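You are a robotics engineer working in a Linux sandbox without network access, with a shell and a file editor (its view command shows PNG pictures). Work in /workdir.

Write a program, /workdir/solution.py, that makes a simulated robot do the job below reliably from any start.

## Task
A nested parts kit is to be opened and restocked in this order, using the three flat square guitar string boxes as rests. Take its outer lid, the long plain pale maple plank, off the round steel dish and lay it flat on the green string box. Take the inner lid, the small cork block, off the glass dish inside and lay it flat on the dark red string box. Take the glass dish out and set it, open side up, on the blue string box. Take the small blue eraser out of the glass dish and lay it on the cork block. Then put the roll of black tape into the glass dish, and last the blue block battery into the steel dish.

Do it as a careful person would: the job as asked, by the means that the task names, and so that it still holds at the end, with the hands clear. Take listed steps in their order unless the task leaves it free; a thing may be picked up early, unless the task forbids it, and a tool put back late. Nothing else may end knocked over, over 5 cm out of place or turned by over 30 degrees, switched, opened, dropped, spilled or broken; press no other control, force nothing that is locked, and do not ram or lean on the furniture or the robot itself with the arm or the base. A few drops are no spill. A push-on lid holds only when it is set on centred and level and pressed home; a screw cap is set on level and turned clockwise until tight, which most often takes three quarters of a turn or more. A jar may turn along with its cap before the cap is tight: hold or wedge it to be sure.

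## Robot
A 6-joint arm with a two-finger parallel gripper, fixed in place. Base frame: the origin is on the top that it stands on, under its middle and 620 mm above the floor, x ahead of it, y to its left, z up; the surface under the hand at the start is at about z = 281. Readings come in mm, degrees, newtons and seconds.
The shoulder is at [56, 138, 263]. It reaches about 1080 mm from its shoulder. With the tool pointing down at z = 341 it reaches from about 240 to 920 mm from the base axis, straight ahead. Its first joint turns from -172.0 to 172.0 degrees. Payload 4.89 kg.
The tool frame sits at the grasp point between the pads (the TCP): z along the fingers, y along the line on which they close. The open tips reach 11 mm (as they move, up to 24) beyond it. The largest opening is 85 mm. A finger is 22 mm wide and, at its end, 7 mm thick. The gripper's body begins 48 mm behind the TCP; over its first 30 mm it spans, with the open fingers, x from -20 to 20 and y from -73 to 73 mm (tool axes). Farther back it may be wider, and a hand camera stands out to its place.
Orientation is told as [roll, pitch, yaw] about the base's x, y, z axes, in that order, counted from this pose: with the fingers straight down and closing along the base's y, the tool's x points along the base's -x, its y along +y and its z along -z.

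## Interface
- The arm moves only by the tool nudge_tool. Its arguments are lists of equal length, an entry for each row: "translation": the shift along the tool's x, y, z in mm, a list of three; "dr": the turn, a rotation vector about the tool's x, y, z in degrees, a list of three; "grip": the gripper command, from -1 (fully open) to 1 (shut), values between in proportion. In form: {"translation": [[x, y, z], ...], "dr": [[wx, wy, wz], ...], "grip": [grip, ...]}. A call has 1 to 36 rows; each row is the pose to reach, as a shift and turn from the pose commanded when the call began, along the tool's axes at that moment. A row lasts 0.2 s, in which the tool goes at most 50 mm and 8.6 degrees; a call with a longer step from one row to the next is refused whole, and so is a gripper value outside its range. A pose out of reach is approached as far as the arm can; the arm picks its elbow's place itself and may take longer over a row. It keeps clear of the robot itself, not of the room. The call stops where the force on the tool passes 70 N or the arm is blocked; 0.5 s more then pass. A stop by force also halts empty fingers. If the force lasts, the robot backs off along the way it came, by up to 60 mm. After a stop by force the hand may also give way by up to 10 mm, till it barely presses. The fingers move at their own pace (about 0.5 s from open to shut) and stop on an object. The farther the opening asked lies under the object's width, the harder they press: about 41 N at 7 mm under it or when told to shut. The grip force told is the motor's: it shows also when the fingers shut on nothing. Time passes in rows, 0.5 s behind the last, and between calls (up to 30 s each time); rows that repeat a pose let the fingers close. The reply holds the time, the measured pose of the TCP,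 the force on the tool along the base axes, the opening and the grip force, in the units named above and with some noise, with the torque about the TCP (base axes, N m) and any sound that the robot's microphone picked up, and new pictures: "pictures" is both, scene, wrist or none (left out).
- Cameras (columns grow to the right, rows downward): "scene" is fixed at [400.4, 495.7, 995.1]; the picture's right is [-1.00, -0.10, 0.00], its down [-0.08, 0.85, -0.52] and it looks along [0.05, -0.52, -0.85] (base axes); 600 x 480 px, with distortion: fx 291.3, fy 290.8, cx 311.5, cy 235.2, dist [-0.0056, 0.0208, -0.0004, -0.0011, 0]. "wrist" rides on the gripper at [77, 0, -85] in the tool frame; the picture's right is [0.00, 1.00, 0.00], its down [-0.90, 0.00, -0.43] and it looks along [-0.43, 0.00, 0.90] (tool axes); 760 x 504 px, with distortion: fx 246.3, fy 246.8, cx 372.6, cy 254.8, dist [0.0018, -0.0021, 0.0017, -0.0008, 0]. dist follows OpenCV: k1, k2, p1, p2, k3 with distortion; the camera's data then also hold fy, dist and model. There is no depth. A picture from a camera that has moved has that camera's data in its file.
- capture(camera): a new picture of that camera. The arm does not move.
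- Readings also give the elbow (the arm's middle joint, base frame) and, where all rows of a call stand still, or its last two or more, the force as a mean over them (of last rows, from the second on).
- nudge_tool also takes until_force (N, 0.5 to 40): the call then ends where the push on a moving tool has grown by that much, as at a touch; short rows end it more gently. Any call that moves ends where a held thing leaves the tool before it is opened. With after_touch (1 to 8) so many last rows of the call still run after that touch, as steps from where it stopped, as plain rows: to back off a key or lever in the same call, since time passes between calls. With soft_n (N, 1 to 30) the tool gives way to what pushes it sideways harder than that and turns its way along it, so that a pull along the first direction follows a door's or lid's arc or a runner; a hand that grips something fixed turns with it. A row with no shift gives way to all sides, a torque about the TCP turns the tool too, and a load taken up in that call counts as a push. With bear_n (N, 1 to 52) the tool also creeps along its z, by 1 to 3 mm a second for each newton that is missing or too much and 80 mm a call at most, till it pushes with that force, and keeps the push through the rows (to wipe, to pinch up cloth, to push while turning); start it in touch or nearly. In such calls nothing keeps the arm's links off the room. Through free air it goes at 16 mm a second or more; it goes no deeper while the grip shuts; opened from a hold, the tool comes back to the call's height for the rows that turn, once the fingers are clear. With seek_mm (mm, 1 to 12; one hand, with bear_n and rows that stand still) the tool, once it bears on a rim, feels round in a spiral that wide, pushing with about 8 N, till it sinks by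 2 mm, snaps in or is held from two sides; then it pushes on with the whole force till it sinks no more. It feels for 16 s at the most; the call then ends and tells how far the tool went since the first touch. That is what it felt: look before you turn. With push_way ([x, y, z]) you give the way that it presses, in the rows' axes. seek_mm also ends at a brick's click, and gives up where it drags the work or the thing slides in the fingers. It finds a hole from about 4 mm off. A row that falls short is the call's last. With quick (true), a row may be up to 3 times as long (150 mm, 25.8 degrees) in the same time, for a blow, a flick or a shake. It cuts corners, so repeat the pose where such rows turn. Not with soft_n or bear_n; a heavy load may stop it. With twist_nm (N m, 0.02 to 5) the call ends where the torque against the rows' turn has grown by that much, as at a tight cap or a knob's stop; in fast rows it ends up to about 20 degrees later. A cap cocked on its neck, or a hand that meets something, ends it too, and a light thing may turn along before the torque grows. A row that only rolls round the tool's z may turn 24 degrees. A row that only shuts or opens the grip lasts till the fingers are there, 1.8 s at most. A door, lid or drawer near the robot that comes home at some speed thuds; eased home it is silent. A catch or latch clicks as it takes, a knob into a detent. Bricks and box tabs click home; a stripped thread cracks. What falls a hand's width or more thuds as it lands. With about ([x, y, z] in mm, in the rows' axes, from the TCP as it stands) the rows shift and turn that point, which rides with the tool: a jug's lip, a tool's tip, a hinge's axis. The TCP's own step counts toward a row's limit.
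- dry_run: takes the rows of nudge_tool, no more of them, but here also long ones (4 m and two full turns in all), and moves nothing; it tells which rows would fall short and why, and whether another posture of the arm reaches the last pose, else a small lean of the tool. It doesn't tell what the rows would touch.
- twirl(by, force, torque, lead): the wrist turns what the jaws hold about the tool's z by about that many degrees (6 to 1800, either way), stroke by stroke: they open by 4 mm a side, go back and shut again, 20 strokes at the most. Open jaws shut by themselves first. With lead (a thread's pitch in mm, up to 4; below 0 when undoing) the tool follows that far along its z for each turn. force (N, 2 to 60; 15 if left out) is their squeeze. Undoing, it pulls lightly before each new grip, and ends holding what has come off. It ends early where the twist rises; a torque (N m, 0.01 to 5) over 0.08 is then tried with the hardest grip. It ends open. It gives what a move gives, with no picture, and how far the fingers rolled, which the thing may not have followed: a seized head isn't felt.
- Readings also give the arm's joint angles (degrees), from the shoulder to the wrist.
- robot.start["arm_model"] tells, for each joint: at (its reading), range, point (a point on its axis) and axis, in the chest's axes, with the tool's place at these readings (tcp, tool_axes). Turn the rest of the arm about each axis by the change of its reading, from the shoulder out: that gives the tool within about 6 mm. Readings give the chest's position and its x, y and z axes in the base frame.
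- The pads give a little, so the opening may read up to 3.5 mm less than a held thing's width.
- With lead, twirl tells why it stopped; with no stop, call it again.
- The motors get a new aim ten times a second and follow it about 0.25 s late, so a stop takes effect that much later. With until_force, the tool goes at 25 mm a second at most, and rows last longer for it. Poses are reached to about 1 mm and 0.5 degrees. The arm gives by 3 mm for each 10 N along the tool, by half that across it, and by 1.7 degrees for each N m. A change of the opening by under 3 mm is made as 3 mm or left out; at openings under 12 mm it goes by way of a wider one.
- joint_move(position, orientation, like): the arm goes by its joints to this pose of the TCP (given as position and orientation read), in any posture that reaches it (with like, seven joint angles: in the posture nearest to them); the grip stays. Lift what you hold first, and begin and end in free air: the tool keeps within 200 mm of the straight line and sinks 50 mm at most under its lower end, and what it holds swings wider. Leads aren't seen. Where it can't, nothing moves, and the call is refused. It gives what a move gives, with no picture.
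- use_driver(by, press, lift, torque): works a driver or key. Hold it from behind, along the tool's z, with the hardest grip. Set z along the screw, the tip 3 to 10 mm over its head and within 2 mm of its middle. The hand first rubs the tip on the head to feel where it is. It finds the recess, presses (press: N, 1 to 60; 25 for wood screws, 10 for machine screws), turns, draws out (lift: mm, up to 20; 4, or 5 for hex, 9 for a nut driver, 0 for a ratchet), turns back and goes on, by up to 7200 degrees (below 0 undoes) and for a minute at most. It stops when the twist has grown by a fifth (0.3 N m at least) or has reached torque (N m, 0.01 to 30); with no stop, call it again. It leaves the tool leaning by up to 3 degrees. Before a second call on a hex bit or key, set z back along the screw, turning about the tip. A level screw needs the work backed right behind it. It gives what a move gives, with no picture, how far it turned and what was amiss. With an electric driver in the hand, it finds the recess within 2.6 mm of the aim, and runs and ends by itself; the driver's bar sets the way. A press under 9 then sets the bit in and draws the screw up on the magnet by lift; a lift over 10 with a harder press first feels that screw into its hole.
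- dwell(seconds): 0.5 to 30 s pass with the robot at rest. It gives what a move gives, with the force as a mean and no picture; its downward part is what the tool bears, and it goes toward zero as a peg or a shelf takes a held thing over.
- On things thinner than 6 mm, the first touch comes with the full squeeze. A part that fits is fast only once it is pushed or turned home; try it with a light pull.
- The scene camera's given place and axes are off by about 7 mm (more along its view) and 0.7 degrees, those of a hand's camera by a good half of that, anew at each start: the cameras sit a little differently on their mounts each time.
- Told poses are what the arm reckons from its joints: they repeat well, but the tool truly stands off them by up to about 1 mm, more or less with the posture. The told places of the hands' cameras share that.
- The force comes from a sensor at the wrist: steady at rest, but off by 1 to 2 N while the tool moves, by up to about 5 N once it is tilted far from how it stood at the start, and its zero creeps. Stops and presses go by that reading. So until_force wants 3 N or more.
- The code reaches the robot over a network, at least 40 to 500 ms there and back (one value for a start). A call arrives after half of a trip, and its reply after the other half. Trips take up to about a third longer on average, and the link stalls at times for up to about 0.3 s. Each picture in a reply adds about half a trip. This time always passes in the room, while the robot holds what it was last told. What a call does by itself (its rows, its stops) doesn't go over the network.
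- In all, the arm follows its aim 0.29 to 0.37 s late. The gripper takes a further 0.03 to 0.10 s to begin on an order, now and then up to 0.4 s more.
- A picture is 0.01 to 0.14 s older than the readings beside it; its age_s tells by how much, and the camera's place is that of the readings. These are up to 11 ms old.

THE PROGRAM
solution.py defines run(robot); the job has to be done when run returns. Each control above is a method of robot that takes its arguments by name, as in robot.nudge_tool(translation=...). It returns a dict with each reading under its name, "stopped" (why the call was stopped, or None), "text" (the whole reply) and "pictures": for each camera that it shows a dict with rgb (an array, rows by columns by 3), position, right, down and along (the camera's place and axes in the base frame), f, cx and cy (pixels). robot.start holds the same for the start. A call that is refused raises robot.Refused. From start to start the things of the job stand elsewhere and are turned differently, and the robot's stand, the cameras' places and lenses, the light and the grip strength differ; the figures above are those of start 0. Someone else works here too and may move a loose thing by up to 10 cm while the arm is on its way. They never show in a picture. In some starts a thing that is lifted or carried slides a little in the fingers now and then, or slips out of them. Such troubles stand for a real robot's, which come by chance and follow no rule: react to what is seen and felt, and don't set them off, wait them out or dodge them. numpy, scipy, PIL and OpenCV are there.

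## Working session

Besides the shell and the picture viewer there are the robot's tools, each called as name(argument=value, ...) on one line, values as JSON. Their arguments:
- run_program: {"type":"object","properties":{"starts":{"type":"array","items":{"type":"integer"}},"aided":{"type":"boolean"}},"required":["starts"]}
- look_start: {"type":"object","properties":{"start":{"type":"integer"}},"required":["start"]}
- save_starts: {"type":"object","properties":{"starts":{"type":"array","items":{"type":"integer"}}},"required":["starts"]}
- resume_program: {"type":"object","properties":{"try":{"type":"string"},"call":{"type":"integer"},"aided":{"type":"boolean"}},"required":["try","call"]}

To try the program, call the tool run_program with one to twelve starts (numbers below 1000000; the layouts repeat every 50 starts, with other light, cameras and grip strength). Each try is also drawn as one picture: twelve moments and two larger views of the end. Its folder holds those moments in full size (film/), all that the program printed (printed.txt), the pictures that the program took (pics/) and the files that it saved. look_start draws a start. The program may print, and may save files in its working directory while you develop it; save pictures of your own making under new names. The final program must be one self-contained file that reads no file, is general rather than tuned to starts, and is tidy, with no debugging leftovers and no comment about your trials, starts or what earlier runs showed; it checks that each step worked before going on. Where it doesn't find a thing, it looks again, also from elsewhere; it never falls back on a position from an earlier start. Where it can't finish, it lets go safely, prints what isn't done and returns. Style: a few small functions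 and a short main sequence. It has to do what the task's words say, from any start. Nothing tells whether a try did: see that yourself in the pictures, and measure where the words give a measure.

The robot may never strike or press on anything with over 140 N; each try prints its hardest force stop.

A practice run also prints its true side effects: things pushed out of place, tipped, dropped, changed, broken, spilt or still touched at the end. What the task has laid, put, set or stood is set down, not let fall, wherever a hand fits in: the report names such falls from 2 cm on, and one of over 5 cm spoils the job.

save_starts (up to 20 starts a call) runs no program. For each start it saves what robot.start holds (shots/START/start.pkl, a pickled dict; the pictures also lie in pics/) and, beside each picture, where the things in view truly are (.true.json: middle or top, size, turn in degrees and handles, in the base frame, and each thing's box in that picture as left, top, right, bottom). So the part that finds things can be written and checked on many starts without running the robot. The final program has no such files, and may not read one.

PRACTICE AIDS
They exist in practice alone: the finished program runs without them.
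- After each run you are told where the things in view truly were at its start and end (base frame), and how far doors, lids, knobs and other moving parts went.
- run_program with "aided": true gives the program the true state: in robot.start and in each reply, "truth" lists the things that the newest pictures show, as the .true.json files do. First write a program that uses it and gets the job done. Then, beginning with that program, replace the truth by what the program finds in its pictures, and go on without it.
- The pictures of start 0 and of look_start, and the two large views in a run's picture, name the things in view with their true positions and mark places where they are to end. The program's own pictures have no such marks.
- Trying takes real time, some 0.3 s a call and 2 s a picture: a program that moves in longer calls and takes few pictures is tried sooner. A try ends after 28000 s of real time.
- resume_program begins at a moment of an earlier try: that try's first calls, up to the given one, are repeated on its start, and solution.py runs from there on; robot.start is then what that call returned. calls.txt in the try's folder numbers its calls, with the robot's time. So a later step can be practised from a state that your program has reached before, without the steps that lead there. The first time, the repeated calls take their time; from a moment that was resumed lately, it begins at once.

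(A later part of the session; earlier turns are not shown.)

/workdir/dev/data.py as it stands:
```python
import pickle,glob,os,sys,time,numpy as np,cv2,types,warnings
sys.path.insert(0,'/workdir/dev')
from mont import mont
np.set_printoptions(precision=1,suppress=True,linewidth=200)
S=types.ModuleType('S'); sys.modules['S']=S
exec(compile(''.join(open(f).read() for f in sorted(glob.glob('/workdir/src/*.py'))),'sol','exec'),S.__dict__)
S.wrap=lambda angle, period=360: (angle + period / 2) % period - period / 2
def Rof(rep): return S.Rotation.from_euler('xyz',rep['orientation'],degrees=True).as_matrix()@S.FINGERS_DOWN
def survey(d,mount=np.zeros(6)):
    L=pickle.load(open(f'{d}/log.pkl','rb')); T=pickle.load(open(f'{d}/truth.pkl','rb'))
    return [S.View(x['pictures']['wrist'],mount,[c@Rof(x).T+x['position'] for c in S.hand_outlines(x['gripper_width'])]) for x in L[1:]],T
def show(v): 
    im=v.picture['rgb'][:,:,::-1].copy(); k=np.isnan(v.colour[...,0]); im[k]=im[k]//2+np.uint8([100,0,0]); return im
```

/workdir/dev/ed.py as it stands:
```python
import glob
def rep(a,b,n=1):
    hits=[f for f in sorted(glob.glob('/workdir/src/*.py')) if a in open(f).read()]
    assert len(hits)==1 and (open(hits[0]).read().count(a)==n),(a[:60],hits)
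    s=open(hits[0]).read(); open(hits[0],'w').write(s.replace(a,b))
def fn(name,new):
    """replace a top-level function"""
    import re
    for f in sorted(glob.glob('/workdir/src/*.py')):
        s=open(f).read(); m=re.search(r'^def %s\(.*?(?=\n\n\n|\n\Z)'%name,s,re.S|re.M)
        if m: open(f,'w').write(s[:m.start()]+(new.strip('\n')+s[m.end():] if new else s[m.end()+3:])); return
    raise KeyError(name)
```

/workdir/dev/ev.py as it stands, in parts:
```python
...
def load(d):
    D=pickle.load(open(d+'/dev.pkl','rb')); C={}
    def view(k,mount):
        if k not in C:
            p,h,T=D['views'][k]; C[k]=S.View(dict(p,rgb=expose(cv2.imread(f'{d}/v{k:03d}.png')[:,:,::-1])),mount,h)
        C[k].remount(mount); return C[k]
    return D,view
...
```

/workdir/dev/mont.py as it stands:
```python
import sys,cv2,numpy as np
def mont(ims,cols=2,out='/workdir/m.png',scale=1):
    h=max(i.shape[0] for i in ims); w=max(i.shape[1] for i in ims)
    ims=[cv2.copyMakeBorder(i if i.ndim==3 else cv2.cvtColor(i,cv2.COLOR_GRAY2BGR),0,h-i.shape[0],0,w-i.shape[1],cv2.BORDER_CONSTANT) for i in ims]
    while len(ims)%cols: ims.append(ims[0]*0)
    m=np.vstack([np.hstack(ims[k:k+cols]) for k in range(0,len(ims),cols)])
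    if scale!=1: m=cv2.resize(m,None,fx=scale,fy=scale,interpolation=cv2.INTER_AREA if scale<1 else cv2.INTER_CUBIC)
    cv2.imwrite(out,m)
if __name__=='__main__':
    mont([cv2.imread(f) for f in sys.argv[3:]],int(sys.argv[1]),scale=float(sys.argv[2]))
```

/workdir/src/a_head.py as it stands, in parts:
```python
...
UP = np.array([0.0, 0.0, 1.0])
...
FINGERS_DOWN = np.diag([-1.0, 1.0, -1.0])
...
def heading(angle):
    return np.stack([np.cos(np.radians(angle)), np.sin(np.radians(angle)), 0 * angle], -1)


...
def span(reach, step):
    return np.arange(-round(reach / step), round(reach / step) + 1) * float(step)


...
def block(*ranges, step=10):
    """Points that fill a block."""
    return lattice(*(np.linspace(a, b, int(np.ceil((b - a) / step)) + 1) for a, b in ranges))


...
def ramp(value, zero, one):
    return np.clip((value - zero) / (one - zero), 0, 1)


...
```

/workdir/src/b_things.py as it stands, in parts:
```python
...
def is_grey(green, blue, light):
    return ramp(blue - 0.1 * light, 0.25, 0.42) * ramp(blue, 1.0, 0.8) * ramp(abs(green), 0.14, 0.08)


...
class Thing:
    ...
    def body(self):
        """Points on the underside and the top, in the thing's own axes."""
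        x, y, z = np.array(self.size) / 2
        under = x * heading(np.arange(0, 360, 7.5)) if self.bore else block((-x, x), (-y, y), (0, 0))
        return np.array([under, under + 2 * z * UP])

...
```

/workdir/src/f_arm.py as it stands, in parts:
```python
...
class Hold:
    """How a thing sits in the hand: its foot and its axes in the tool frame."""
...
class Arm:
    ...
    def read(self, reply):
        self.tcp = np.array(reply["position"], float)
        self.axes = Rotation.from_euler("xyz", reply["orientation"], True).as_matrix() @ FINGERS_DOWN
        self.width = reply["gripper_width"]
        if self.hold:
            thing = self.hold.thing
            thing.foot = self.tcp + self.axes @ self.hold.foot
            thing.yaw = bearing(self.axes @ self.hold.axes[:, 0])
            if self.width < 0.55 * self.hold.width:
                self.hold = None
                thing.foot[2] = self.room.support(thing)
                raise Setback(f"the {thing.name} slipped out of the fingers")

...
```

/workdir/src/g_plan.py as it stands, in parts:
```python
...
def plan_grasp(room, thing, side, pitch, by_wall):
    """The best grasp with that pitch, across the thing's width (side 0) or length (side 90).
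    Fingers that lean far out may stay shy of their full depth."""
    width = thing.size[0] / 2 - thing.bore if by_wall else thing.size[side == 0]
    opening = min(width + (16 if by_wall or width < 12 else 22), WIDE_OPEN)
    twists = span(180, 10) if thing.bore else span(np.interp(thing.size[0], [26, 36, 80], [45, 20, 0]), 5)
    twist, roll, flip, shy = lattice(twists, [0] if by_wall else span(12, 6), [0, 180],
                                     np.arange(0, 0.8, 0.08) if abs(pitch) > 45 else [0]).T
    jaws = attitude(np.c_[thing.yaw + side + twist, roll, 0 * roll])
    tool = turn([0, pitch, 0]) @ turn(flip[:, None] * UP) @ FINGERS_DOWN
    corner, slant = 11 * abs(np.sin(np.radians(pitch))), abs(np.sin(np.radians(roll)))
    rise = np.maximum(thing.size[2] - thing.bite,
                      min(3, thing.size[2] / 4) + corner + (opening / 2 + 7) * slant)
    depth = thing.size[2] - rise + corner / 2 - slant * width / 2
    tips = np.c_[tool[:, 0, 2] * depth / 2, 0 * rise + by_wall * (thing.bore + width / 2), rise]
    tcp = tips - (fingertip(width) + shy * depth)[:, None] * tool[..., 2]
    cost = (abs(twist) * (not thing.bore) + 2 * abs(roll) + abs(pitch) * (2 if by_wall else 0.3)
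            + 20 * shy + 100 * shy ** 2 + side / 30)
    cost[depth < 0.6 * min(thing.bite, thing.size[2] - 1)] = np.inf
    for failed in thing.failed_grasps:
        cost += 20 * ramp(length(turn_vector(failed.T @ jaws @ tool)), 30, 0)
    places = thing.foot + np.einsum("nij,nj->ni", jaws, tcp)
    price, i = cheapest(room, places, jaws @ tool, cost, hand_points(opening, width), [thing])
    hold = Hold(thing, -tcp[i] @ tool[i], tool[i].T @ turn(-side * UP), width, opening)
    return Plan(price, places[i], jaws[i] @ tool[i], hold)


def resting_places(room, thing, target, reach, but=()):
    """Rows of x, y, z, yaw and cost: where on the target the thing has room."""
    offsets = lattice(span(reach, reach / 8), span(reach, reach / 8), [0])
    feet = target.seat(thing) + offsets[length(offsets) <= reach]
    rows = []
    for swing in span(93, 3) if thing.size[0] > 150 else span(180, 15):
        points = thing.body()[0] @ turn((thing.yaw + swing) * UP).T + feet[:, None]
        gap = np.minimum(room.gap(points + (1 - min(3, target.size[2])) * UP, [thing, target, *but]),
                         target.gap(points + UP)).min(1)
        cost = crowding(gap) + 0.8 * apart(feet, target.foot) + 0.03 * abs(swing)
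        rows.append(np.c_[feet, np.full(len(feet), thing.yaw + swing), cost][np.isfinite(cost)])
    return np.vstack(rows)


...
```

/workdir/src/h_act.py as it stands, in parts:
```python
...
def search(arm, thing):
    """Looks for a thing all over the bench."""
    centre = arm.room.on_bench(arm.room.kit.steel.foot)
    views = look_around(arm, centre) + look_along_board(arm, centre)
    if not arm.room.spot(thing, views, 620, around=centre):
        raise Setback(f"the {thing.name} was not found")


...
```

```bash
cd /workdir && awk -F'[][]' '$2>=168 && $2<=235' runs/020_start37/dev.txt | cut -c1-230; echo; awk -F'[][]' '$2>=165 && $2<=205' runs/020_start83/dev.txt | cut -c1-230; echo;  awk -F'[][]' '$2>=95 && $2<=130' runs/020_start38/dev.txt | cut -c1-230
```

```text
[168] spot tape 2 True 0.51 [ 381.1 -495.6  293.9] 200 (50, 50, 17) err [-0.9 -0.6 -0.1] yaw 0 tilt 0
[168] spot glass dish 2 True 0.39 [ 378.3 -493.3  289.9] 0 (84, 84, 24) err [-0.7 -0.3 -0.1] yaw 0 tilt 0
[168] work_at tape True (11.0s)
[173] spot battery 2 True 1.01 [  92.2 -894.5  280.9] 176 (26, 17, 45) err [-0.8 -0.5 -0.1] yaw -0 tilt 0
[173] plan_move battery>steel dish []: 46 [  95.  -886.5  320.8] lean 12 spin -77  | 49 [ 248.8 -680.5  335.7] lean 0 spin -81 -> [ 248.8 -680.5  294.9] 176 (1.3s)
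[175] spot battery 1 True 0.53 [  94.5 -896.   280.9] -15 (26, 17, 45) err [ 1.5 -2.  -0.1] yaw -11 tilt 0
[176]    nudge 3  [101.6, -868.7, 410.5] [-12.1, -0.2, -19.3] F [-1.0, 0.6, 0.5] w 38.8  
[177]    nudge 3  [98.7, -877.6, 364.9] [-11.8, 0.3, -19.3] F [-0.7, 0.4, 0.4] w 38.8  
[178]    nudge 13 4 [96.2, -883.2, 342.4] [-11.9, 0.3, -19.3] F [-0.5, 1.0, 1.0] w 38.8 stopped in row 9: the force on the tool changed by as much as was asked; the commanded pose now lies on the ro 
[179]    nudge 8 8 [97.6, -877.5, 366.3] [-11.8, 0.3, -19.3] F [-0.8, 0.4, 0.4] w 38.8  
[181]    nudge 3  [100.8, -868.7, 410.2] [-11.8, 0.3, -19.3] F [-0.8, 0.5, 0.5] w 84.7  
[181] pick SETBACK the fingers met something on their way to the battery
[181] work_at SETBACK the fingers met something on their way to the battery
[185] spot battery 2 True 0.96 [  91.9 -894.9  280.9] 175 (26, 17, 45) err [-1.1 -0.9 -0.1] yaw -1 tilt 0
[185] plan_move battery>steel dish []: 47 [  94.7 -886.9  320.8] lean 12 spin 104  | 50 [ 248.8 -680.5  335.7] lean 0 spin 39 -> [ 248.8 -680.5  294.9] 235 (1.2s)
[188] spot battery 1 True 1.09 [  91.3 -894.3  280.9] 179 (26, 17, 45) err [-1.7 -0.3 -0.1] yaw 3 tilt 0
[189]    nudge 3  [101.2, -869.1, 410.2] [12.0, -0.3, 160.2] F [-0.3, 0.5, 0.6] w 38.8  
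[190]    nudge 3  [98.5, -878.7, 364.7] [12.2, 0.2, 160.2] F [-1.0, 0.4, 1.0] w 38.8  
[191]    nudge 13 4 [96.1, -884.0, 341.6] [12.3, 0.2, 160.2] F [-1.0, 0.7, 0.7] w 38.8 stopped in row 9: the force on the tool changed by as much as was asked; the commanded pose now lies on the ro 
[192]    nudge 8 8 [97.5, -878.2, 366.0] [12.2, 0.2, 160.2] F [-0.7, 0.5, 0.3] w 38.8  
[194]    nudge 3  [100.8, -869.6, 410.0] [12.2, 0.2, 160.2] F [-0.7, 0.3, 0.5] w 85.0  
[194] pick SETBACK the fingers met something on their way to the battery
[194] work_at SETBACK the fingers met something on their way to the battery
[199] spot battery 2 True 0.86 [  91.9 -894.5  280.9] 174 (26, 17, 45) err [-1.1 -0.5 -0.1] yaw -2 tilt 0
[199] plan_move battery>steel dish []: 63 [  94.7 -886.4  320.7] lean 13 spin -71  | 65 [ 248.6 -679.4  335.6] lean 6 spin -4 -> [ 248.8 -680.5  294.9] 99 (1.9s)
[201] spot battery 1 True 0.57 [  93.7 -895.7  280.9] 343 (26, 17, 45) err [ 0.7 -1.7 -0.1] yaw -13 tilt 0
[202]    nudge 3  [94.7, -865.3, 409.2] [-12.1, -5.8, -25.0] F [-1.1, 0.7, 0.6] w 39.5  
[203]    nudge 3  [94.4, -875.5, 364.5] [-12.1, -5.8, -25.0] F [-1.0, 0.7, 0.9] w 39.5  
[204]    nudge 13 4 [94.7, -881.5, 343.4] [-12.2, -5.8, -25.0] F [-1.7, 0.5, 2.3] w 39.5 stopped in row 9: the force on the tool changed by as much as was asked; the commanded pose now lies on the ro 
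[205]    nudge 8 8 [94.7, -875.2, 366.7] [-12.1, -5.8, -25.0] F [-0.9, 0.4, -0.1] w 39.5  
[207]    nudge 3  [94.5, -865.3, 410.4] [-12.1, -5.8, -25.0] F [-0.9, 0.5, 0.4] w 85.0  
[207] pick SETBACK the fingers met something on their way to the battery
[207] work_at SETBACK the fingers met something on their way to the battery
[211] spot battery 2 True 0.92 [  92.6 -895.   280.9] 176 (26, 17, 45) err [-1.4 -1.  -0.1] yaw 0 tilt 0
[211] plan_move battery>steel dish []: 65 [  94.7 -886.8  320.8] lean 12 spin 98  | 68 [ 248.8 -680.5  335.7] lean 0 spin 8 -> [ 248.8 -680.5  294.9] 266 (1.7s)
[213]    nudge 3  [98.9, -868.5, 410.6] [12.1, 0.3, 166.4] F [-0.9, 0.5, 0.1] w 85.0  
[214] spot battery 1 True 0.99 [  92.  -894.5  280.9] 1 (26, 17, 45) err [-2.  -0.5 -0.1] yaw 5 tilt 0
[215]    nudge 3  [99.0, -868.5, 410.5] [12.1, 0.3, 166.4] F [-0.7, 0.5, 0.2] w 39.2  
[216]    nudge 3  [97.0, -877.8, 364.3] [12.0, -0.2, 166.1] F [-1.0, 0.7, 0.7] w 39.2  
[217]    nudge 13 4 [94.0, -886.4, 322.0] [12.0, -0.2, 166.1] F [-1.1, 0.5, 0.5] w 39.2  
[218]    nudge 3  [94.0, -886.3, 322.1] [12.0, -0.2, 166.0] F [-0.7, 0.3, 3.4] w 17.5  
[219] pick done (33.6s)
[221] spot steel dish 1 True 1.08 [ 248.8 -680.3  280.9] 0 (148, 148, 42) err [-1.2 -0.3 -0.1] yaw 0 tilt 0
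[223]    nudge 17 4 [248.4, -680.2, 335.2] [-0.2, -0.2, -88.7] F [-0.2, -0.1, 0.4] w 17.5 stopped in row 12: the force on the tool changed by as much as was asked; the commanded pose now lies on the r 
[224]    nudge 3  [248.4, -680.2, 335.2] [-0.2, -0.1, -88.7] F [-0.1, 0.6, -0.6] w 32.5  
[225]    nudge 8 8 [248.8, -679.9, 360.1] [-0.2, -0.2, -88.7] F [-0.2, 0.6, -1.0] w 32.5  
[227]    nudge 3  [248.4, -679.9, 405.0] [-0.2, -0.1, -88.7] F [-0.3, 0.1, -0.9] w 85.0  
[227] set_down done (27.9s)
[227] work_at battery False (78.9s)
[231] spot battery 2 True 0.54 [ 248.5 -678.3  294.9] 95 (26, 17, 45) err [-0.5 -0.3 -0.1] yaw 4 tilt 0
[231] spot steel dish 2 True 1.15 [ 249.  -679.8  280.9] 0 (148, 148, 42) err [-1.   0.2 -0.1] yaw 0 tilt 0
[231] work_at battery True (9.9s)
[235] spot maple plank 2 True 0.97 [  69.  -793.5  289.9] 66 (300, 70, 22) err [-1.  -0.5 -0.1] yaw -0 tilt 0
[235] spot green box 2 True 0.71 [  70.7 -793.2  280.9] 35 (100, 100, 9) err [-0.3 -0.2 -0.1] yaw 0 tilt 0
[235] work_at maple plank True (13.4s)

[165]    nudge 3  [667.2, 352.1, 396.2] [-0.1, -0.2, 14.9] F [-0.4, 0.0, 0.2] w 85.2  
[165] set_down done (26.4s)
[165] work_at eraser False (58.1s)
[169] spot eraser 2 True 1.37 [667.9 352.3 301.6] 15 (36, 9, 4) err [ 0.9  0.3 -0.4] yaw 0 tilt 0
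[169] spot cork block 2 True 1.18 [667.4 352.7 289.6] 16 (80, 50, 12) err [ 0.4  0.7 -0.4] yaw 1 tilt 0
[169] work_at eraser True (10.6s)
[173] spot tape 2 True 1.01 [861.8 118.8 280.6] 45 (50, 50, 17) err [-0.2 -0.2 -0.4] yaw 0 tilt 0
[173] plan_move tape>glass dish []: 0 [860.   98.2 311.4] lean 0 spin 2  | 77 [519.2 210.2 324.4] lean 0 spin 9 -> [519.2 231.  293.6] 180 (0.4s)
[175] spot tape 1 True 0.70 [863.9 119.4 280.6] 90 (50, 50, 17) err [ 1.9  0.4 -0.4] yaw 0 tilt 0
[176]    nudge 3  [859.8, 98.3, 413.3] [-0.1, 0.0, -5.0] F [-0.4, -0.1, 0.4] w 24.5  
[177]    nudge 3  [859.9, 98.2, 357.2] [-0.1, 0.0, -5.0] F [-0.1, -0.3, 0.3] w 24.5  
[178]    nudge 13 4 [860.3, 98.0, 311.3] [-0.1, 0.0, -5.0] F [-0.4, 0.0, 0.5] w 24.5  
[179]    nudge 3  [860.3, 98.0, 311.3] [-0.1, -0.1, -5.1] F [-0.5, 0.1, 0.6] w 0.0  
[180]    nudge 3  [860.3, 98.0, 311.3] [-0.1, 0.0, -5.0] F [-0.5, 0.2, 0.6] w 24.7  
[181]    nudge 8 8 [860.1, 98.0, 336.5] [-0.1, -0.1, -5.1] F [-0.3, -0.3, -0.2] w 24.7  
[183]    nudge 3  [859.9, 97.9, 381.0] [-0.1, 0.0, -5.1] F [-0.5, 0.0, -0.3] w 84.7  
[183] pick SETBACK the fingers missed the tape
[183] work_at SETBACK the fingers missed the tape
[187] spot tape 2 True 0.85 [778.9 124.9 280.6] 0 (50, 50, 17) err [-1.1 -0.1 -0.4] yaw 0 tilt 0
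[191] spot tape 2 True 1.17 [779.8 124.5 280.6] 45 (50, 50, 17) err [-0.2 -0.5 -0.4] yaw 0 tilt 0
[191] plan_move tape>glass dish []: 1 [788.6 105.7 311.4] lean 0 spin -27  | 77 [519.2 210.2 324.4] lean 0 spin 9 -> [519.2 231.  293.6] 180 (0.4s)
[193] spot tape 1 True 0.62 [781.1 126.3 280.6] 135 (50, 50, 17) err [ 1.1  1.3 -0.4] yaw 0 tilt 0
[194]    nudge 3  [787.8, 105.5, 414.1] [0.3, -0.2, 25.0] F [-0.4, 0.0, 0.3] w 24.7  
[195]    nudge 3  [789.3, 105.9, 355.9] [-0.2, -0.1, 25.0] F [-0.4, 0.1, 0.6] w 24.7  
[196]    nudge 13 4 [789.0, 105.4, 311.2] [-0.2, -0.1, 25.0] F [-0.3, 0.2, 0.4] w 24.7  
[197]    nudge 3  [788.8, 105.4, 312.1] [-0.2, -0.1, 25.0] F [-0.5, -0.1, 0.0] w 12.7  
[198] pick done (24.7s)
[200] spot glass dish 1 True 0.43 [519.2 225.9 289.6] 0 (84, 84, 24) err [ 0.2 -0.1 -0.4] yaw 0 tilt 0
[202]    nudge 19 4 [524.8, 212.6, 324.6] [0.0, -0.2, 25.2] F [0.6, -0.6, 1.5] w 13.2 stopped in row 14: the force on the tool changed by as much as was asked; the commanded pose now lies on the r 
[203]    nudge 3  [524.8, 212.6, 324.6] [0.0, -0.2, 24.7] F [0.0, -0.2, 0.1] w 16.8  
[204]    nudge 8 8 [525.0, 212.6, 349.5] [0.0, -0.2, 24.7] F [-0.1, 0.2, -0.1] w 16.8  

[95] spot maple plank 2 True 0.91 [  15.6 -679.2  289.4] 69 (300, 70, 22) err [ 0.6 -0.2 -0.6] yaw -0 tilt 0
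[95] spot green box 2 True 0.91 [  13.1 -676.2  280.4] 60 (100, 100, 9) err [ 0.1 -0.2 -0.6] yaw -1 tilt 0
[95] work_at maple plank True (13.8s)
[99] spot cork block 2 True 1.16 [ 251.2 -679.8  318.4] 90 (80, 50, 12) err [ 0.2  0.2 -0.6] yaw -0 tilt 0
[99] plan_move cork block>red box []: 0 [ 251.2 -679.8  342. ] lean 0 spin 5  | 1 [ 400.3 -584.6  313. ] lean 0 spin 19 -> [ 400.3 -584.6  289.4] 90 (0.1s)
[101] spot cork block 1 True 0.93 [ 253.  -679.3  318.4] 90 (80, 50, 12) err [ 2.   0.7 -0.6] yaw 0 tilt 0
[102]    nudge 3  [251.2, -679.9, 457.9] [0.0, 0.1, -89.7] F [0.3, 0.0, -0.2] w 72.5  
[104]    nudge 13 4 [251.1, -680.5, 341.7] [0.0, 0.2, -90.2] F [0.2, -0.3, 0.5] w 72.5  
[105]    nudge 3  [251.1, -680.5, 341.9] [-0.2, 0.1, -90.2] F [0.2, -0.3, 0.5] w 49.9  
[106] pick done (22.3s)
[108] spot red box 1 True 1.31 [ 399.6 -584.9  280.4] 79 (100, 100, 9) err [ 0.6  0.1 -0.6] yaw 1 tilt 0
[109]    nudge 7  [398.5, -585.1, 338.7] [-0.4, -0.3, -75.2] F [0.0, -0.3, 0.1] w 0.0 stopped in row 7: the held thing left the tool; the commanded pose is now the measured one 
[109] set_down SETBACK the cork block slipped out of the fingers
[109] work_at SETBACK the cork block slipped out of the fingers
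[113] spot cork block 2 True 1.03 [ 400.2 -585.   289.4] 106 (80, 50, 12) err [ 0.2 -0.  -0.6] yaw 1 tilt 0
[113] spot red box 2 True 1.35 [ 399.3 -584.9  280.4] 78 (100, 100, 9) err [ 0.3  0.1 -0.6] yaw 0 tilt 0
[113] work_at cork block True (12.2s)
[117] spot glass dish 2 True 0.29 [ 251.4 -680.1  294.4] 0 (84, 84, 24) err [ 0.4 -0.1 -0.6] yaw 0 tilt 0
[117] plan_move glass dish>blue box []: 15 [ 213.5 -666.3  325.1] lean 0 spin 22  | 18 [ 255.4 -383.3  320.1] lean 0 spin 9 -> [ 295.6 -383.3  289.4] 90 (0.2s)
[119] spot glass dish 1 True 0.22 [ 251.4 -679.9  294.4] 0 (84, 84, 24) err [ 0.4  0.1 -0.6] yaw 0 tilt 0
[120]    nudge 3  [213.7, -666.3, 442.8] [0.1, 0.0, -110.0] F [0.0, -0.8, -0.1] w 20.0  
[122]    nudge 13 4 [213.2, -666.2, 324.7] [0.1, 0.0, -110.0] F [-0.1, -0.4, 0.4] w 20.0  
[123]    nudge 3  [213.6, -666.4, 326.0] [0.6, 0.0, -110.0] F [-0.4, 0.3, 3.2] w 5.3  
[124] pick done (20.1s)
[126] spot blue box 1 True 1.29 [ 294.5 -384.3  280.4] 18 (100, 100, 9) err [ 0.5 -0.3 -0.6] yaw -0 tilt 0
[128]    nudge 15 4 [254.4, -381.3, 322.5] [0.1, 0.1, -94.9] F [0.1, -0.1, 0.2] w 4.8 stopped in row 10: the force on the tool changed by as much as was asked; the commanded pose now lies on the r 
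[129]    nudge 3  [254.0, -380.9, 322.6] [0.1, 0.1, -94.9] F [0.1, -0.6, 0.0] w 12.0  
[130]    nudge 8 8 [253.8, -380.8, 347.8] [0.1, 0.1, -94.9] F [0.3, -0.5, -0.4] w 12.0  
```

```bash
cd /workdir && ls runs/020_start37/v1[789]*.png; python3 dev/mont.py 2 0.9 runs/020_start37/v171.png runs/020_start37/v173.png runs/020_start37/v175.png runs/020_start37/v188.png
```

```text
runs/020_start37/v170.png
runs/020_start37/v173.png
runs/020_start37/v175.png
runs/020_start37/v183.png
runs/020_start37/v185.png
runs/020_start37/v188.png
runs/020_start37/v196.png
runs/020_start37/v199.png[ WARN:0@0.010] global loadsave.cpp:275 findDecoder imread_('runs/020_start37/v171.png'): can't open/read file: check file path/integrity
Traceback (most recent call last):
  File "/workdir/dev/mont.py", line 10, in <module>
    mont([cv2.imread(f) for f in sys.argv[3:]],int(sys.argv[1]),scale=float(sys.argv[2]))
    ~~~~^^^^^^^^^^^^^^^^^^^^^^^^^^^^^^^^^^^^^^^^^^^^^^^^^^^^^^^^^^^^^^^^^^^^^^^^^^^^^^^^^
  File "/workdir/dev/mont.py", line 3, in mont
    h=max(i.shape[0] for i in ims); w=max(i.shape[1] for i in ims)
  File "/workdir/dev/mont.py", line 3, in <genexpr>
    h=max(i.shape[0] for i in ims); w=max(i.shape[1] for i in ims)
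          ^^^^^^^
AttributeError: 'NoneType' object has no attribute 'shape'
```

View /workdir/m.png

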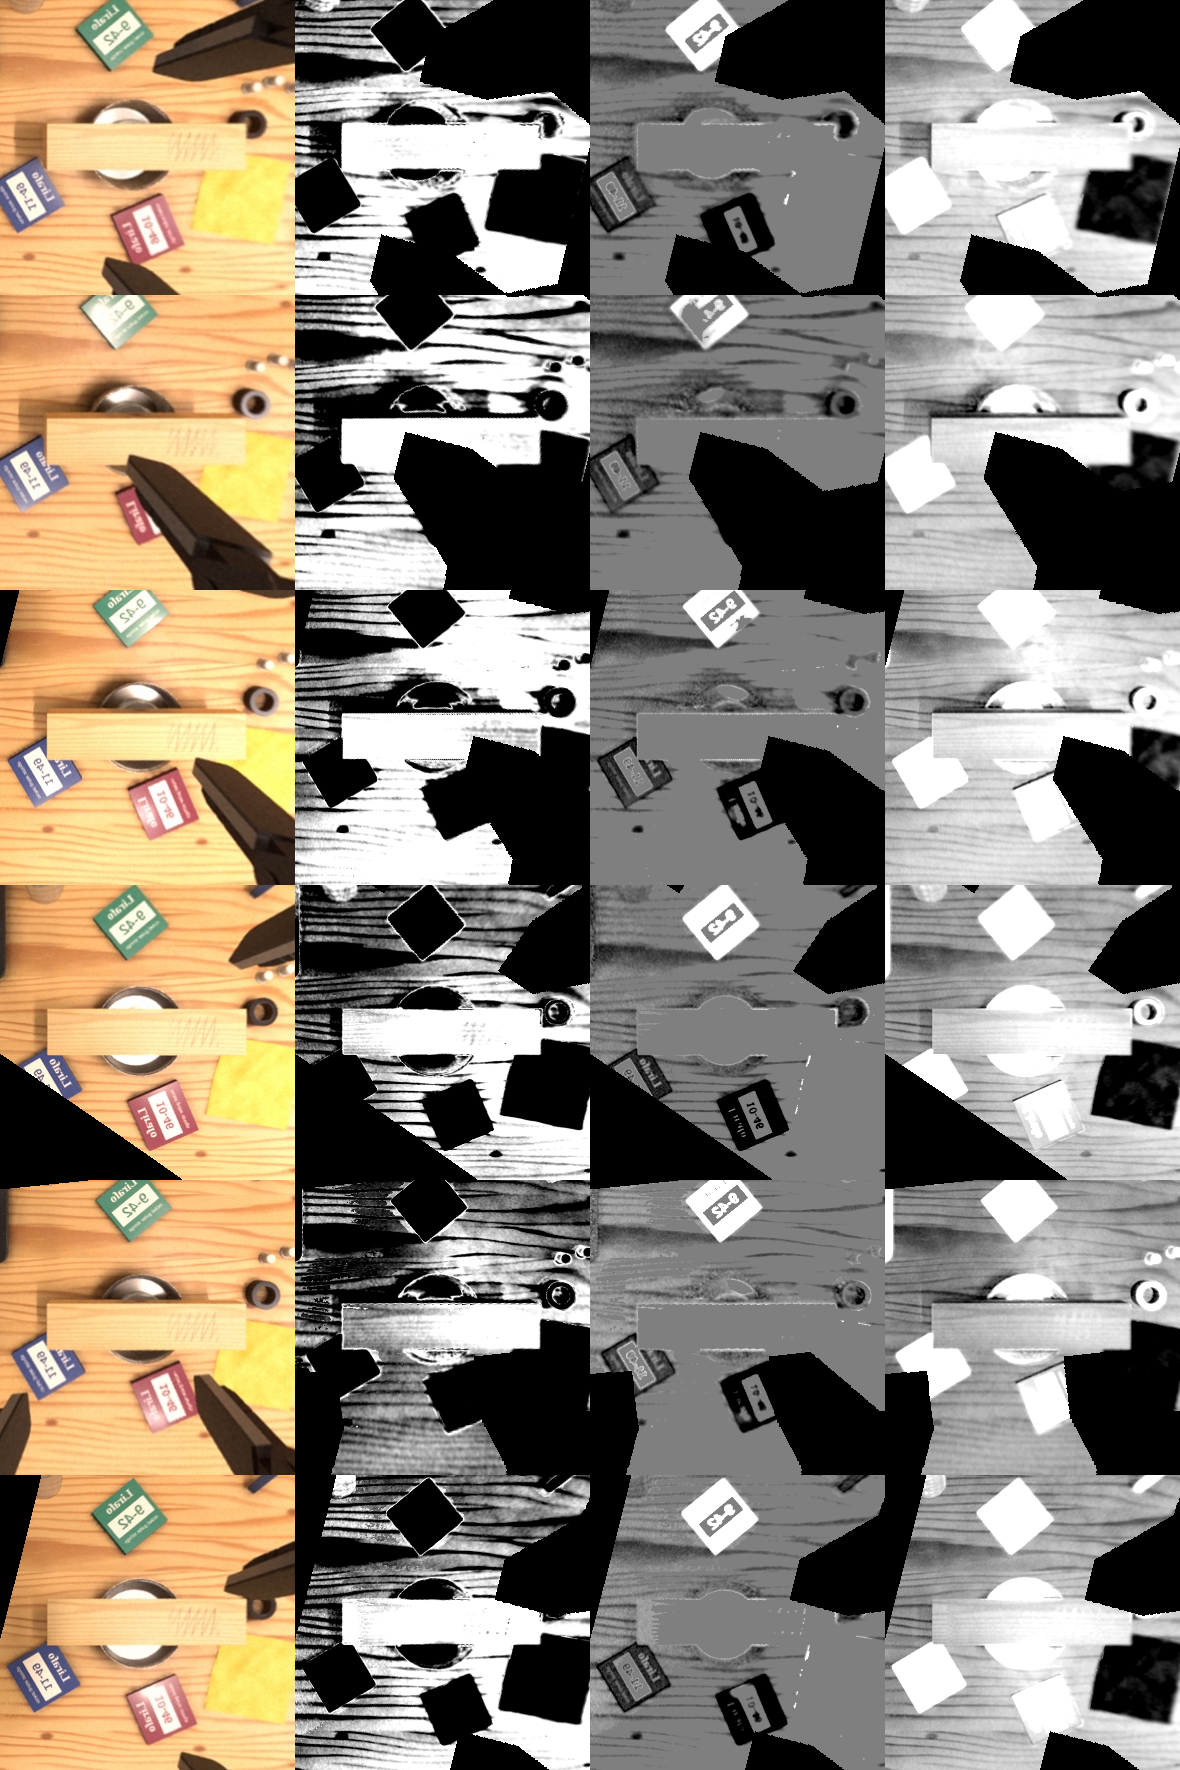

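```bash
cd /workdir && python3 dev/mont.py 2 0.8 runs/020_start37/v170.png runs/020_start37/v173.png runs/020_start37/v175.png runs/020_start37/v188.png
```

```text
(no output)
```

View /workdir/m.png

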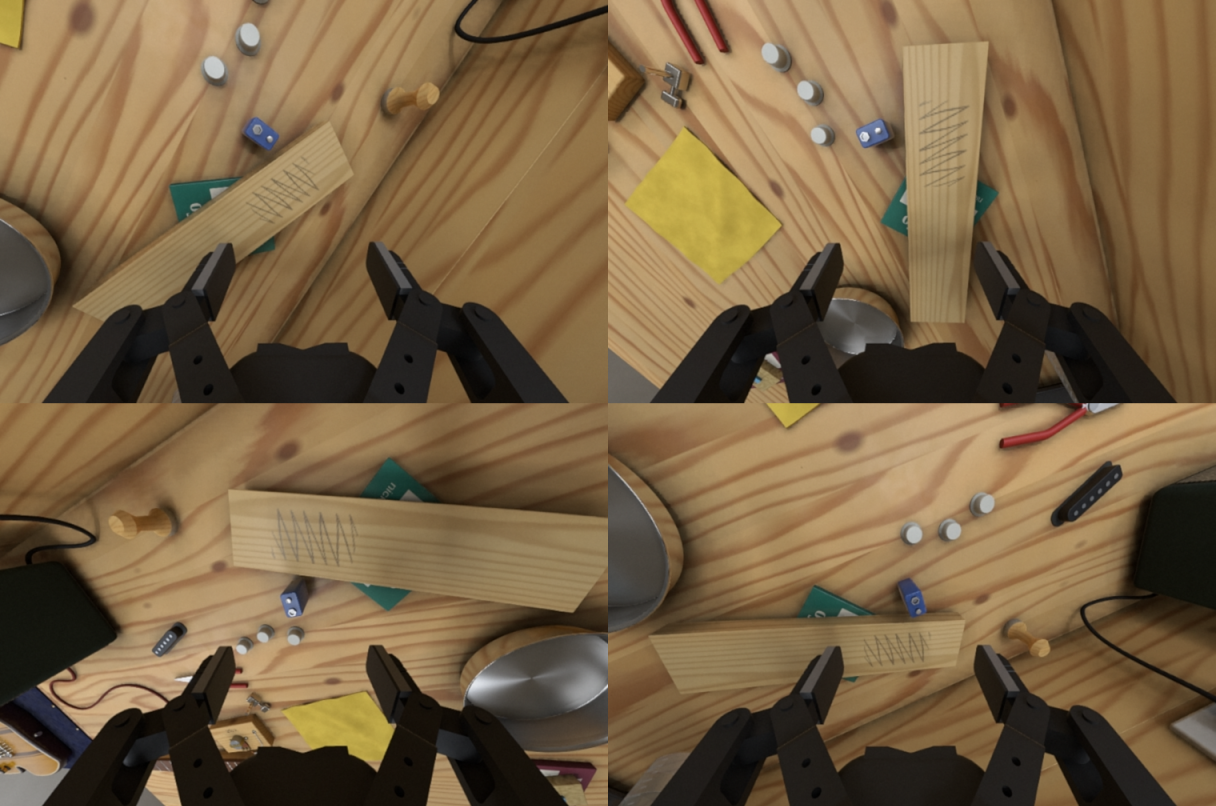

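```bash
cd /workdir/dev && python3 - <<'E'
from ed import *
rep('''    twists = span(180, 10) if thing.bore else span(np.interp(thing.size[0], [26, 36, 80], [45, 20, 0]), 5)
''','''    askew = np.interp(thing.size[0], [26, 36, 80], [45, 20, 0])
    twists = span(180, 10) if thing.bore else span(askew, 5)
''')
rep('''    places = thing.foot + np.einsum("nij,nj->ni", jaws, tcp)
''','''    pivot = (rise + thing.size[2])[:, None] / 2 * UP
    places = thing.foot + pivot + np.einsum("nij,nj->ni", jaws, tcp - pivot)
''')
rep('''    hold = Hold(thing, -tcp[i]''','''    opening += 0.15 * min(abs(twist[i]), 0 if thing.bore else askew)
    hold = Hold(thing, -tcp[i]''')
rep('''0.15 * min(abs(twist[i]), 0 if thing.bore else askew)''','''0 if thing.bore else 0.15 * abs(twist[i])''')
rep('''    return ramp(blue - 0.1 * light, 0.25, 0.42) * ramp(blue, 1.0, 0.8) * ramp(abs(green), 0.14, 0.08)
''','''    return (ramp(blue - 0.1 * light, 0.25, 0.42) * ramp(blue, 1.0, 0.8)
            * ramp(abs(green), 0.14, 0.08))
''')
rep('''        under = x * heading(np.arange(0, 360, 7.5)) if self.bore else block((-x, x), (-y, y), (0, 0))
''','''        rim = x * heading(np.arange(0, 360, 7.5))
        under = rim if self.bore else block((-x, x), (-y, y), (0, 0))
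''')
rep('''        self.axes = Rotation.from_euler("xyz", reply["orientation"], True).as_matrix() @ FINGERS_DOWN
''','''        turned = Rotation.from_euler("xyz", reply["orientation"], degrees=True)
        self.axes = turned.as_matrix() @ FINGERS_DOWN
''')
rep('''        gap = np.minimum(room.gap(points + (1 - min(3, target.size[2])) * UP, [thing, target, *but]),
                         target.gap(points + UP)).min(1)
''','''        sunk = points + (1 - min(3, target.size[2])) * UP
        gap = np.minimum(room.gap(sunk, [thing, target, *but]), target.gap(points + UP)).min(1)
''')
E
grep -h "SETBACK" ../runs/01[0-9]*/dev.txt ../runs/020*/dev.txt | grep -v "pick\|set_down" | sed 's/.*SETBACK//' | sort | uniq -c; ls -d ../runs/01[0-9]* ../runs/020* | wc -l; grep -l slipped ../runs/*/printed.txt
```

```text
      1  the arm cannot get there
      2  the arm was stopped on its way
     14  the battery is out of reach
      1  the cork block slipped out of the fingers
      3  the fingers met something on their way to the battery
      1  the fingers missed the tape
     26  the glass dish has moved
      4  the maple plank was not found
      1  the steel dish was not found
71
../runs/012_start4/printed.txt
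../runs/020_start38/printed.txt
```

```bash
cd /workdir/dev && python3 - <<'E'
from data import *
for d in sorted(glob.glob('/workdir/runs/0*')):
    try: P=pickle.load(open(d+'/dev.pkl','rb')); P['views']
    except Exception: continue
    last={}; out=[]; log=open(d+'/dev.txt').read().splitlines()
    import re
    picks=[(int(l[1:l.index(']')])) for l in log if re.search(r'\] (pick done|set_down|slide)',l)]
    pk=0; first=set()
    for k in sorted(P['views']):
        if len(P['views'][k])<3: continue
        for n,t in P['views'][k][2].items():
            c=np.array(t['centre'])
            if n in last and np.linalg.norm(c-last[n][1])>12:
                if n not in first and abs(c[2]-last[n][1][2])<2 and not any(last[n][0]<=p<=k for p in picks if 'green' in n or 'tape' in n or 'batt' in n): out.append((n,last[n][0],k,c-last[n][1]))
                first.add(n)
            last[n]=(k,c)
    if out: print(d[-11:],out,picks)
E
```

```text
/010_start7 [('spare control knob', 6, 8, array([-40., -12.,   0.]))] [61, 69, 88, 96, 115, 123, 143, 143, 143, 143, 143, 143, 143, 143, 143, 143, 143]
/011_start0 [('spare control knob', 6, 8, array([-40.,  12.,   0.]))] [62, 77, 85, 104, 112, 131, 139, 159, 167, 186, 194, 213, 218, 223, 228, 233, 238, 243, 248, 253, 258, 263]
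/011_start1 [('spare control knob', 12, 19, array([40., 12.,  0.]))] [65, 71, 87, 102, 110, 129, 137, 156, 164, 184, 192, 211, 219, 238, 246]
011_start26 [('spare control knob', 4, 6, array([56., 57.,  0.]))] [61, 69, 88, 96, 115, 123, 143, 151, 170, 176, 191, 199, 218, 226]
011_start27 [('spare control knob', 10, 12, array([-40., -12.,   0.])), ('spare machine head', 207, 209, array([123., -21.,   0.]))] [63, 71, 90, 98, 117, 125, 145, 153, 172, 178, 193, 201, 220, 228]
011_start33 [('spare control knob', 4, 6, array([80.,  0.,  0.]))] [62, 77, 85, 104, 112, 131, 139, 159, 167, 186, 194, 213, 221]
/011_start8 [('spare control knob', 6, 8, array([12., 40.,  0.]))] [61, 69, 88, 96, 115, 123, 143, 151, 170, 176, 191, 199, 218, 226]
012_start12 [('spare control knob', 6, 8, array([-40.,  12.,   0.]))] [58, 66, 81, 89, 104, 112, 128, 136, 151, 159, 175, 183]
012_start18 [('spare control knob', 12, 19, array([  0., -80.,   0.]))] [58, 66, 81, 89, 104, 112, 128, 136, 153, 159, 170, 178, 193, 201]
012_start23 [('spare control knob', 4, 6, array([80.,  0.,  0.]))] [58, 66, 81, 89, 104, 112, 128, 136, 152, 158, 169, 177, 192, 200]
012_start28 [('spare control knob', 12, 19, array([80.,  0.,  0.]))] [58, 66, 81, 89, 104, 112, 128, 136, 151, 157, 168, 176, 192, 200]
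012_start29 [('spare control knob', 6, 8, array([-40., -12.,   0.]))] [58, 66, 81, 89, 104, 112, 128, 136, 151, 157, 168, 176]
/012_start3 [('spare control knob', 6, 8, array([12., 40.,  0.]))] [58, 66, 81, 89, 104, 112, 128, 136, 152, 160, 175, 183]
012_start34 [('spare control knob', 12, 19, array([80.,  0.,  0.])), ('spare machine head', 164, 166, array([123., -21.,   0.]))] [58, 66, 81, 89, 104, 112, 128, 136, 152, 160]
/012_start4 [('spare control knob', 19, 21, array([-80.,   0.,   0.]))] [58, 66, 81, 89, 104, 112, 128, 129, 144, 152, 167, 168, 183, 191, 207, 215]
/012_start5 [('spare control knob', 8, 10, array([-40.,  12.,   0.]))] [58, 66, 81, 89, 104, 112, 128, 136, 151, 159, 175, 183]
/012_start6 [('spare control knob', 6, 8, array([-40., -12.,   0.]))] [58, 66, 81, 89, 104, 112, 128, 136, 152, 158, 169, 177, 194, 202]
016_start29 [('spare control knob', 7, 9, array([-40., -12.,   0.]))] [63, 71, 86, 94, 109, 117, 133, 141, 156, 162, 173, 181, 198, 206]
016_start51 [('spare control knob', 7, 9, array([-40., -12.,   0.]))] []
017_start10 [('spare control knob', 20, 22, array([-80.,   0.,   0.]))] [63, 71, 86, 94, 145, 153, 169, 177, 192, 200, 215, 223]
017_start15 [('spare control knob', 5, 7, array([80.,  0.,  0.]))] [63, 71, 86, 94, 109, 117, 133, 141, 156, 164, 180, 188]
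/017_start2 [('spare control knob', 11, 13, array([-40., -12.,   0.]))] [65, 73, 88, 96, 111, 119, 135, 143, 158, 166, 181, 189]
017_start20 [('spare control knob', 20, 22, array([ 0., 80.,  0.]))] [63, 71, 86, 94, 109, 117, 133, 141, 156, 164, 179, 187]
017_start31 [('spare control knob', 13, 20, array([80.,  0.,  0.]))] [64, 87, 95, 110, 118]
017_start34 [('spare control knob', 15, 22, array([80.,  0.,  0.])), ('spare machine head', 171, 173, array([123., -21.,   0.])), ('steel parts dish', 177, 184, array([-40.,   7.,   0.]))] [65, 73, 88, 96, 111, 119, 135, 143, 159, 167, 182, 190]
017_start35 [('spare control knob', 13, 20, array([80.,  0.,  0.])), ('spare machine head', 180, 182, array([123., -21.,   0.]))] [63, 71, 86, 94, 121, 129, 145, 153, 168, 176, 191, 199]
017_start50 [('spare control knob', 13, 20, array([80.,  0.,  0.]))] [64, 87, 95, 110, 118, 133, 141, 157, 165, 180, 188, 203, 211]
017_start51 [('spare control knob', 7, 9, array([-40., -12.,   0.]))] [67, 73, 89, 112, 120, 135, 143, 182, 190, 206, 214, 229, 237, 252, 260]
017_start77 [('spare control knob', 7, 9, array([-40., -12.,   0.])), ('spare machine head', 187, 189, array([123., -21.,   0.]))] [63, 71, 86, 94, 109, 117, 133, 141, 156, 162, 173, 181, 196, 204]
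017_start83 [('spare control knob', 20, 22, array([-80.,   0.,   0.]))] [64, 87, 95, 110, 118, 133, 141, 157, 165, 180, 188, 203, 211]
/017_start9 [('spare control knob', 7, 9, array([-40., -12.,   0.]))] [63, 71, 86, 94, 109, 117, 133, 141, 156, 164, 179, 187]
018_start11 [('spare control knob', 13, 20, array([80.,  0.,  0.]))] [63, 71, 86, 94, 109, 117, 133, 141, 156, 164, 179, 187]
018_start13 [('spare control knob', 9, 11, array([-40., -12.,   0.]))] [63, 71, 86, 94, 109, 117, 133, 141, 156, 164, 179, 187]
018_start14 [('spare control knob', 7, 9, array([-40., -12.,   0.]))] []
018_start16 [('spare control knob', 20, 22, array([-80.,   0.,   0.]))] [63, 71, 86, 94, 109, 117, 133, 141, 156, 162, 173, 181, 196, 204]
018_start17 [('spare control knob', 7, 9, array([-40., -12.,   0.]))] [63, 71, 86, 94, 109, 117, 133, 141, 156, 164, 179, 187]
018_start19 [('spare control knob', 20, 22, array([-80.,   0.,   0.]))] [63, 71, 86, 94, 109, 117, 133, 141, 156, 162, 173, 181, 196, 204]
018_start21 [('spare control knob', 13, 20, array([40., 12.,  0.]))] [63, 71, 86, 94, 109, 117, 133, 141, 156, 164, 179, 187]
018_start22 [('spare control knob', 5, 7, array([80.,  0.,  0.]))] [63, 71, 86, 94, 109, 117, 133, 141, 156, 164, 181, 189]
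018_start24 [('spare control knob', 9, 11, array([-40.,  12.,   0.]))] [63, 71, 86, 94, 109, 117, 133, 141, 157, 163, 174, 182, 197, 205]
018_start30 [('spare control knob', 13, 20, array([80.,  0.,  0.]))] [63, 71, 86, 94, 109, 117, 133, 141, 156, 162, 173, 181, 196, 204]
018_start31 [('spare control knob', 13, 20, array([80.,  0.,  0.]))] [64, 87, 95, 110, 118, 136, 144, 160, 168, 184, 192, 209, 217]
018_start32 [('spare control knob', 9, 11, array([-40.,  12.,   0.]))] [63, 71, 86, 94, 109, 117, 133, 141, 156, 164, 179, 187]
019_start14 [('spare control knob', 7, 9, array([-40., -12.,   0.]))] [63, 71, 86, 94, 112, 120, 136, 144, 159, 167, 182, 190]
019_start36 [('spare control knob', 13, 20, array([80.,  0.,  0.]))] [63, 71, 86, 94, 109, 117, 133, 141, 157, 163, 174, 182, 198, 206]
020_start25 [('spare control knob', 9, 11, array([-19., -37.,   0.])), ('spare machine head', 168, 170, array([102.,  72.,   0.]))] [63, 71, 86, 94, 109, 117, 133, 141, 156, 164]
020_start26 [('spare control knob', 5, 7, array([56., 57.,  0.]))] [63, 71, 86, 94, 109, 117, 133, 141, 158, 164, 175, 183, 198, 206]
020_start37 [('spare control knob', 7, 9, array([-12.,  40.,   0.]))] [63, 71, 86, 94, 109, 117, 133, 141, 156, 164, 219, 227]
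020_start38 [('spare control knob', 13, 20, array([  0., -80.,   0.]))] [64, 83, 91, 106, 109, 124, 132, 148, 156, 171, 179, 194, 202]
020_start39 [('spare control knob', 9, 11, array([-40., -12.,   0.]))] [63, 71, 86, 94, 109, 117, 133, 141, 157, 165, 180, 188]
020_start54 [('spare control knob', 20, 22, array([-80.,   0.,   0.]))] [63, 71, 86, 94, 109, 117, 133, 141, 156, 164, 179, 187]
020_start57 [('spare control knob', 7, 9, array([-40., -12.,   0.]))] [63, 71, 86, 94, 109, 117, 133, 141, 156, 164, 180, 188]
020_start58 [('spare control knob', 7, 9, array([12., 40.,  0.]))] [63, 71, 86, 94, 109, 117, 133, 141, 157, 163, 174, 182, 197, 205]
020_start62 [('spare control knob', 13, 20, array([80.,  0.,  0.]))] [63, 71, 86, 94, 109, 117, 133, 141, 156, 164, 179, 187]
020_start68 [('spare control knob', 13, 20, array([  0., -80.,   0.]))] [63, 71, 86, 94, 109, 117, 133, 141, 158, 164, 175, 183, 198, 206]
020_start73 [('spare control knob', 20, 22, array([-80.,   0.,   0.]))] [63, 71, 86, 94, 109, 117, 133, 141, 157, 163, 174, 182, 197, 205]
020_start83 [('spare control knob', 20, 22, array([-80.,   0.,   0.])), ('black insulating tape', 175, 185, array([-82.,   6.,   0.]))] [64, 87, 95, 110, 118, 133, 141, 157, 165, 198, 206, 221, 229]
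```

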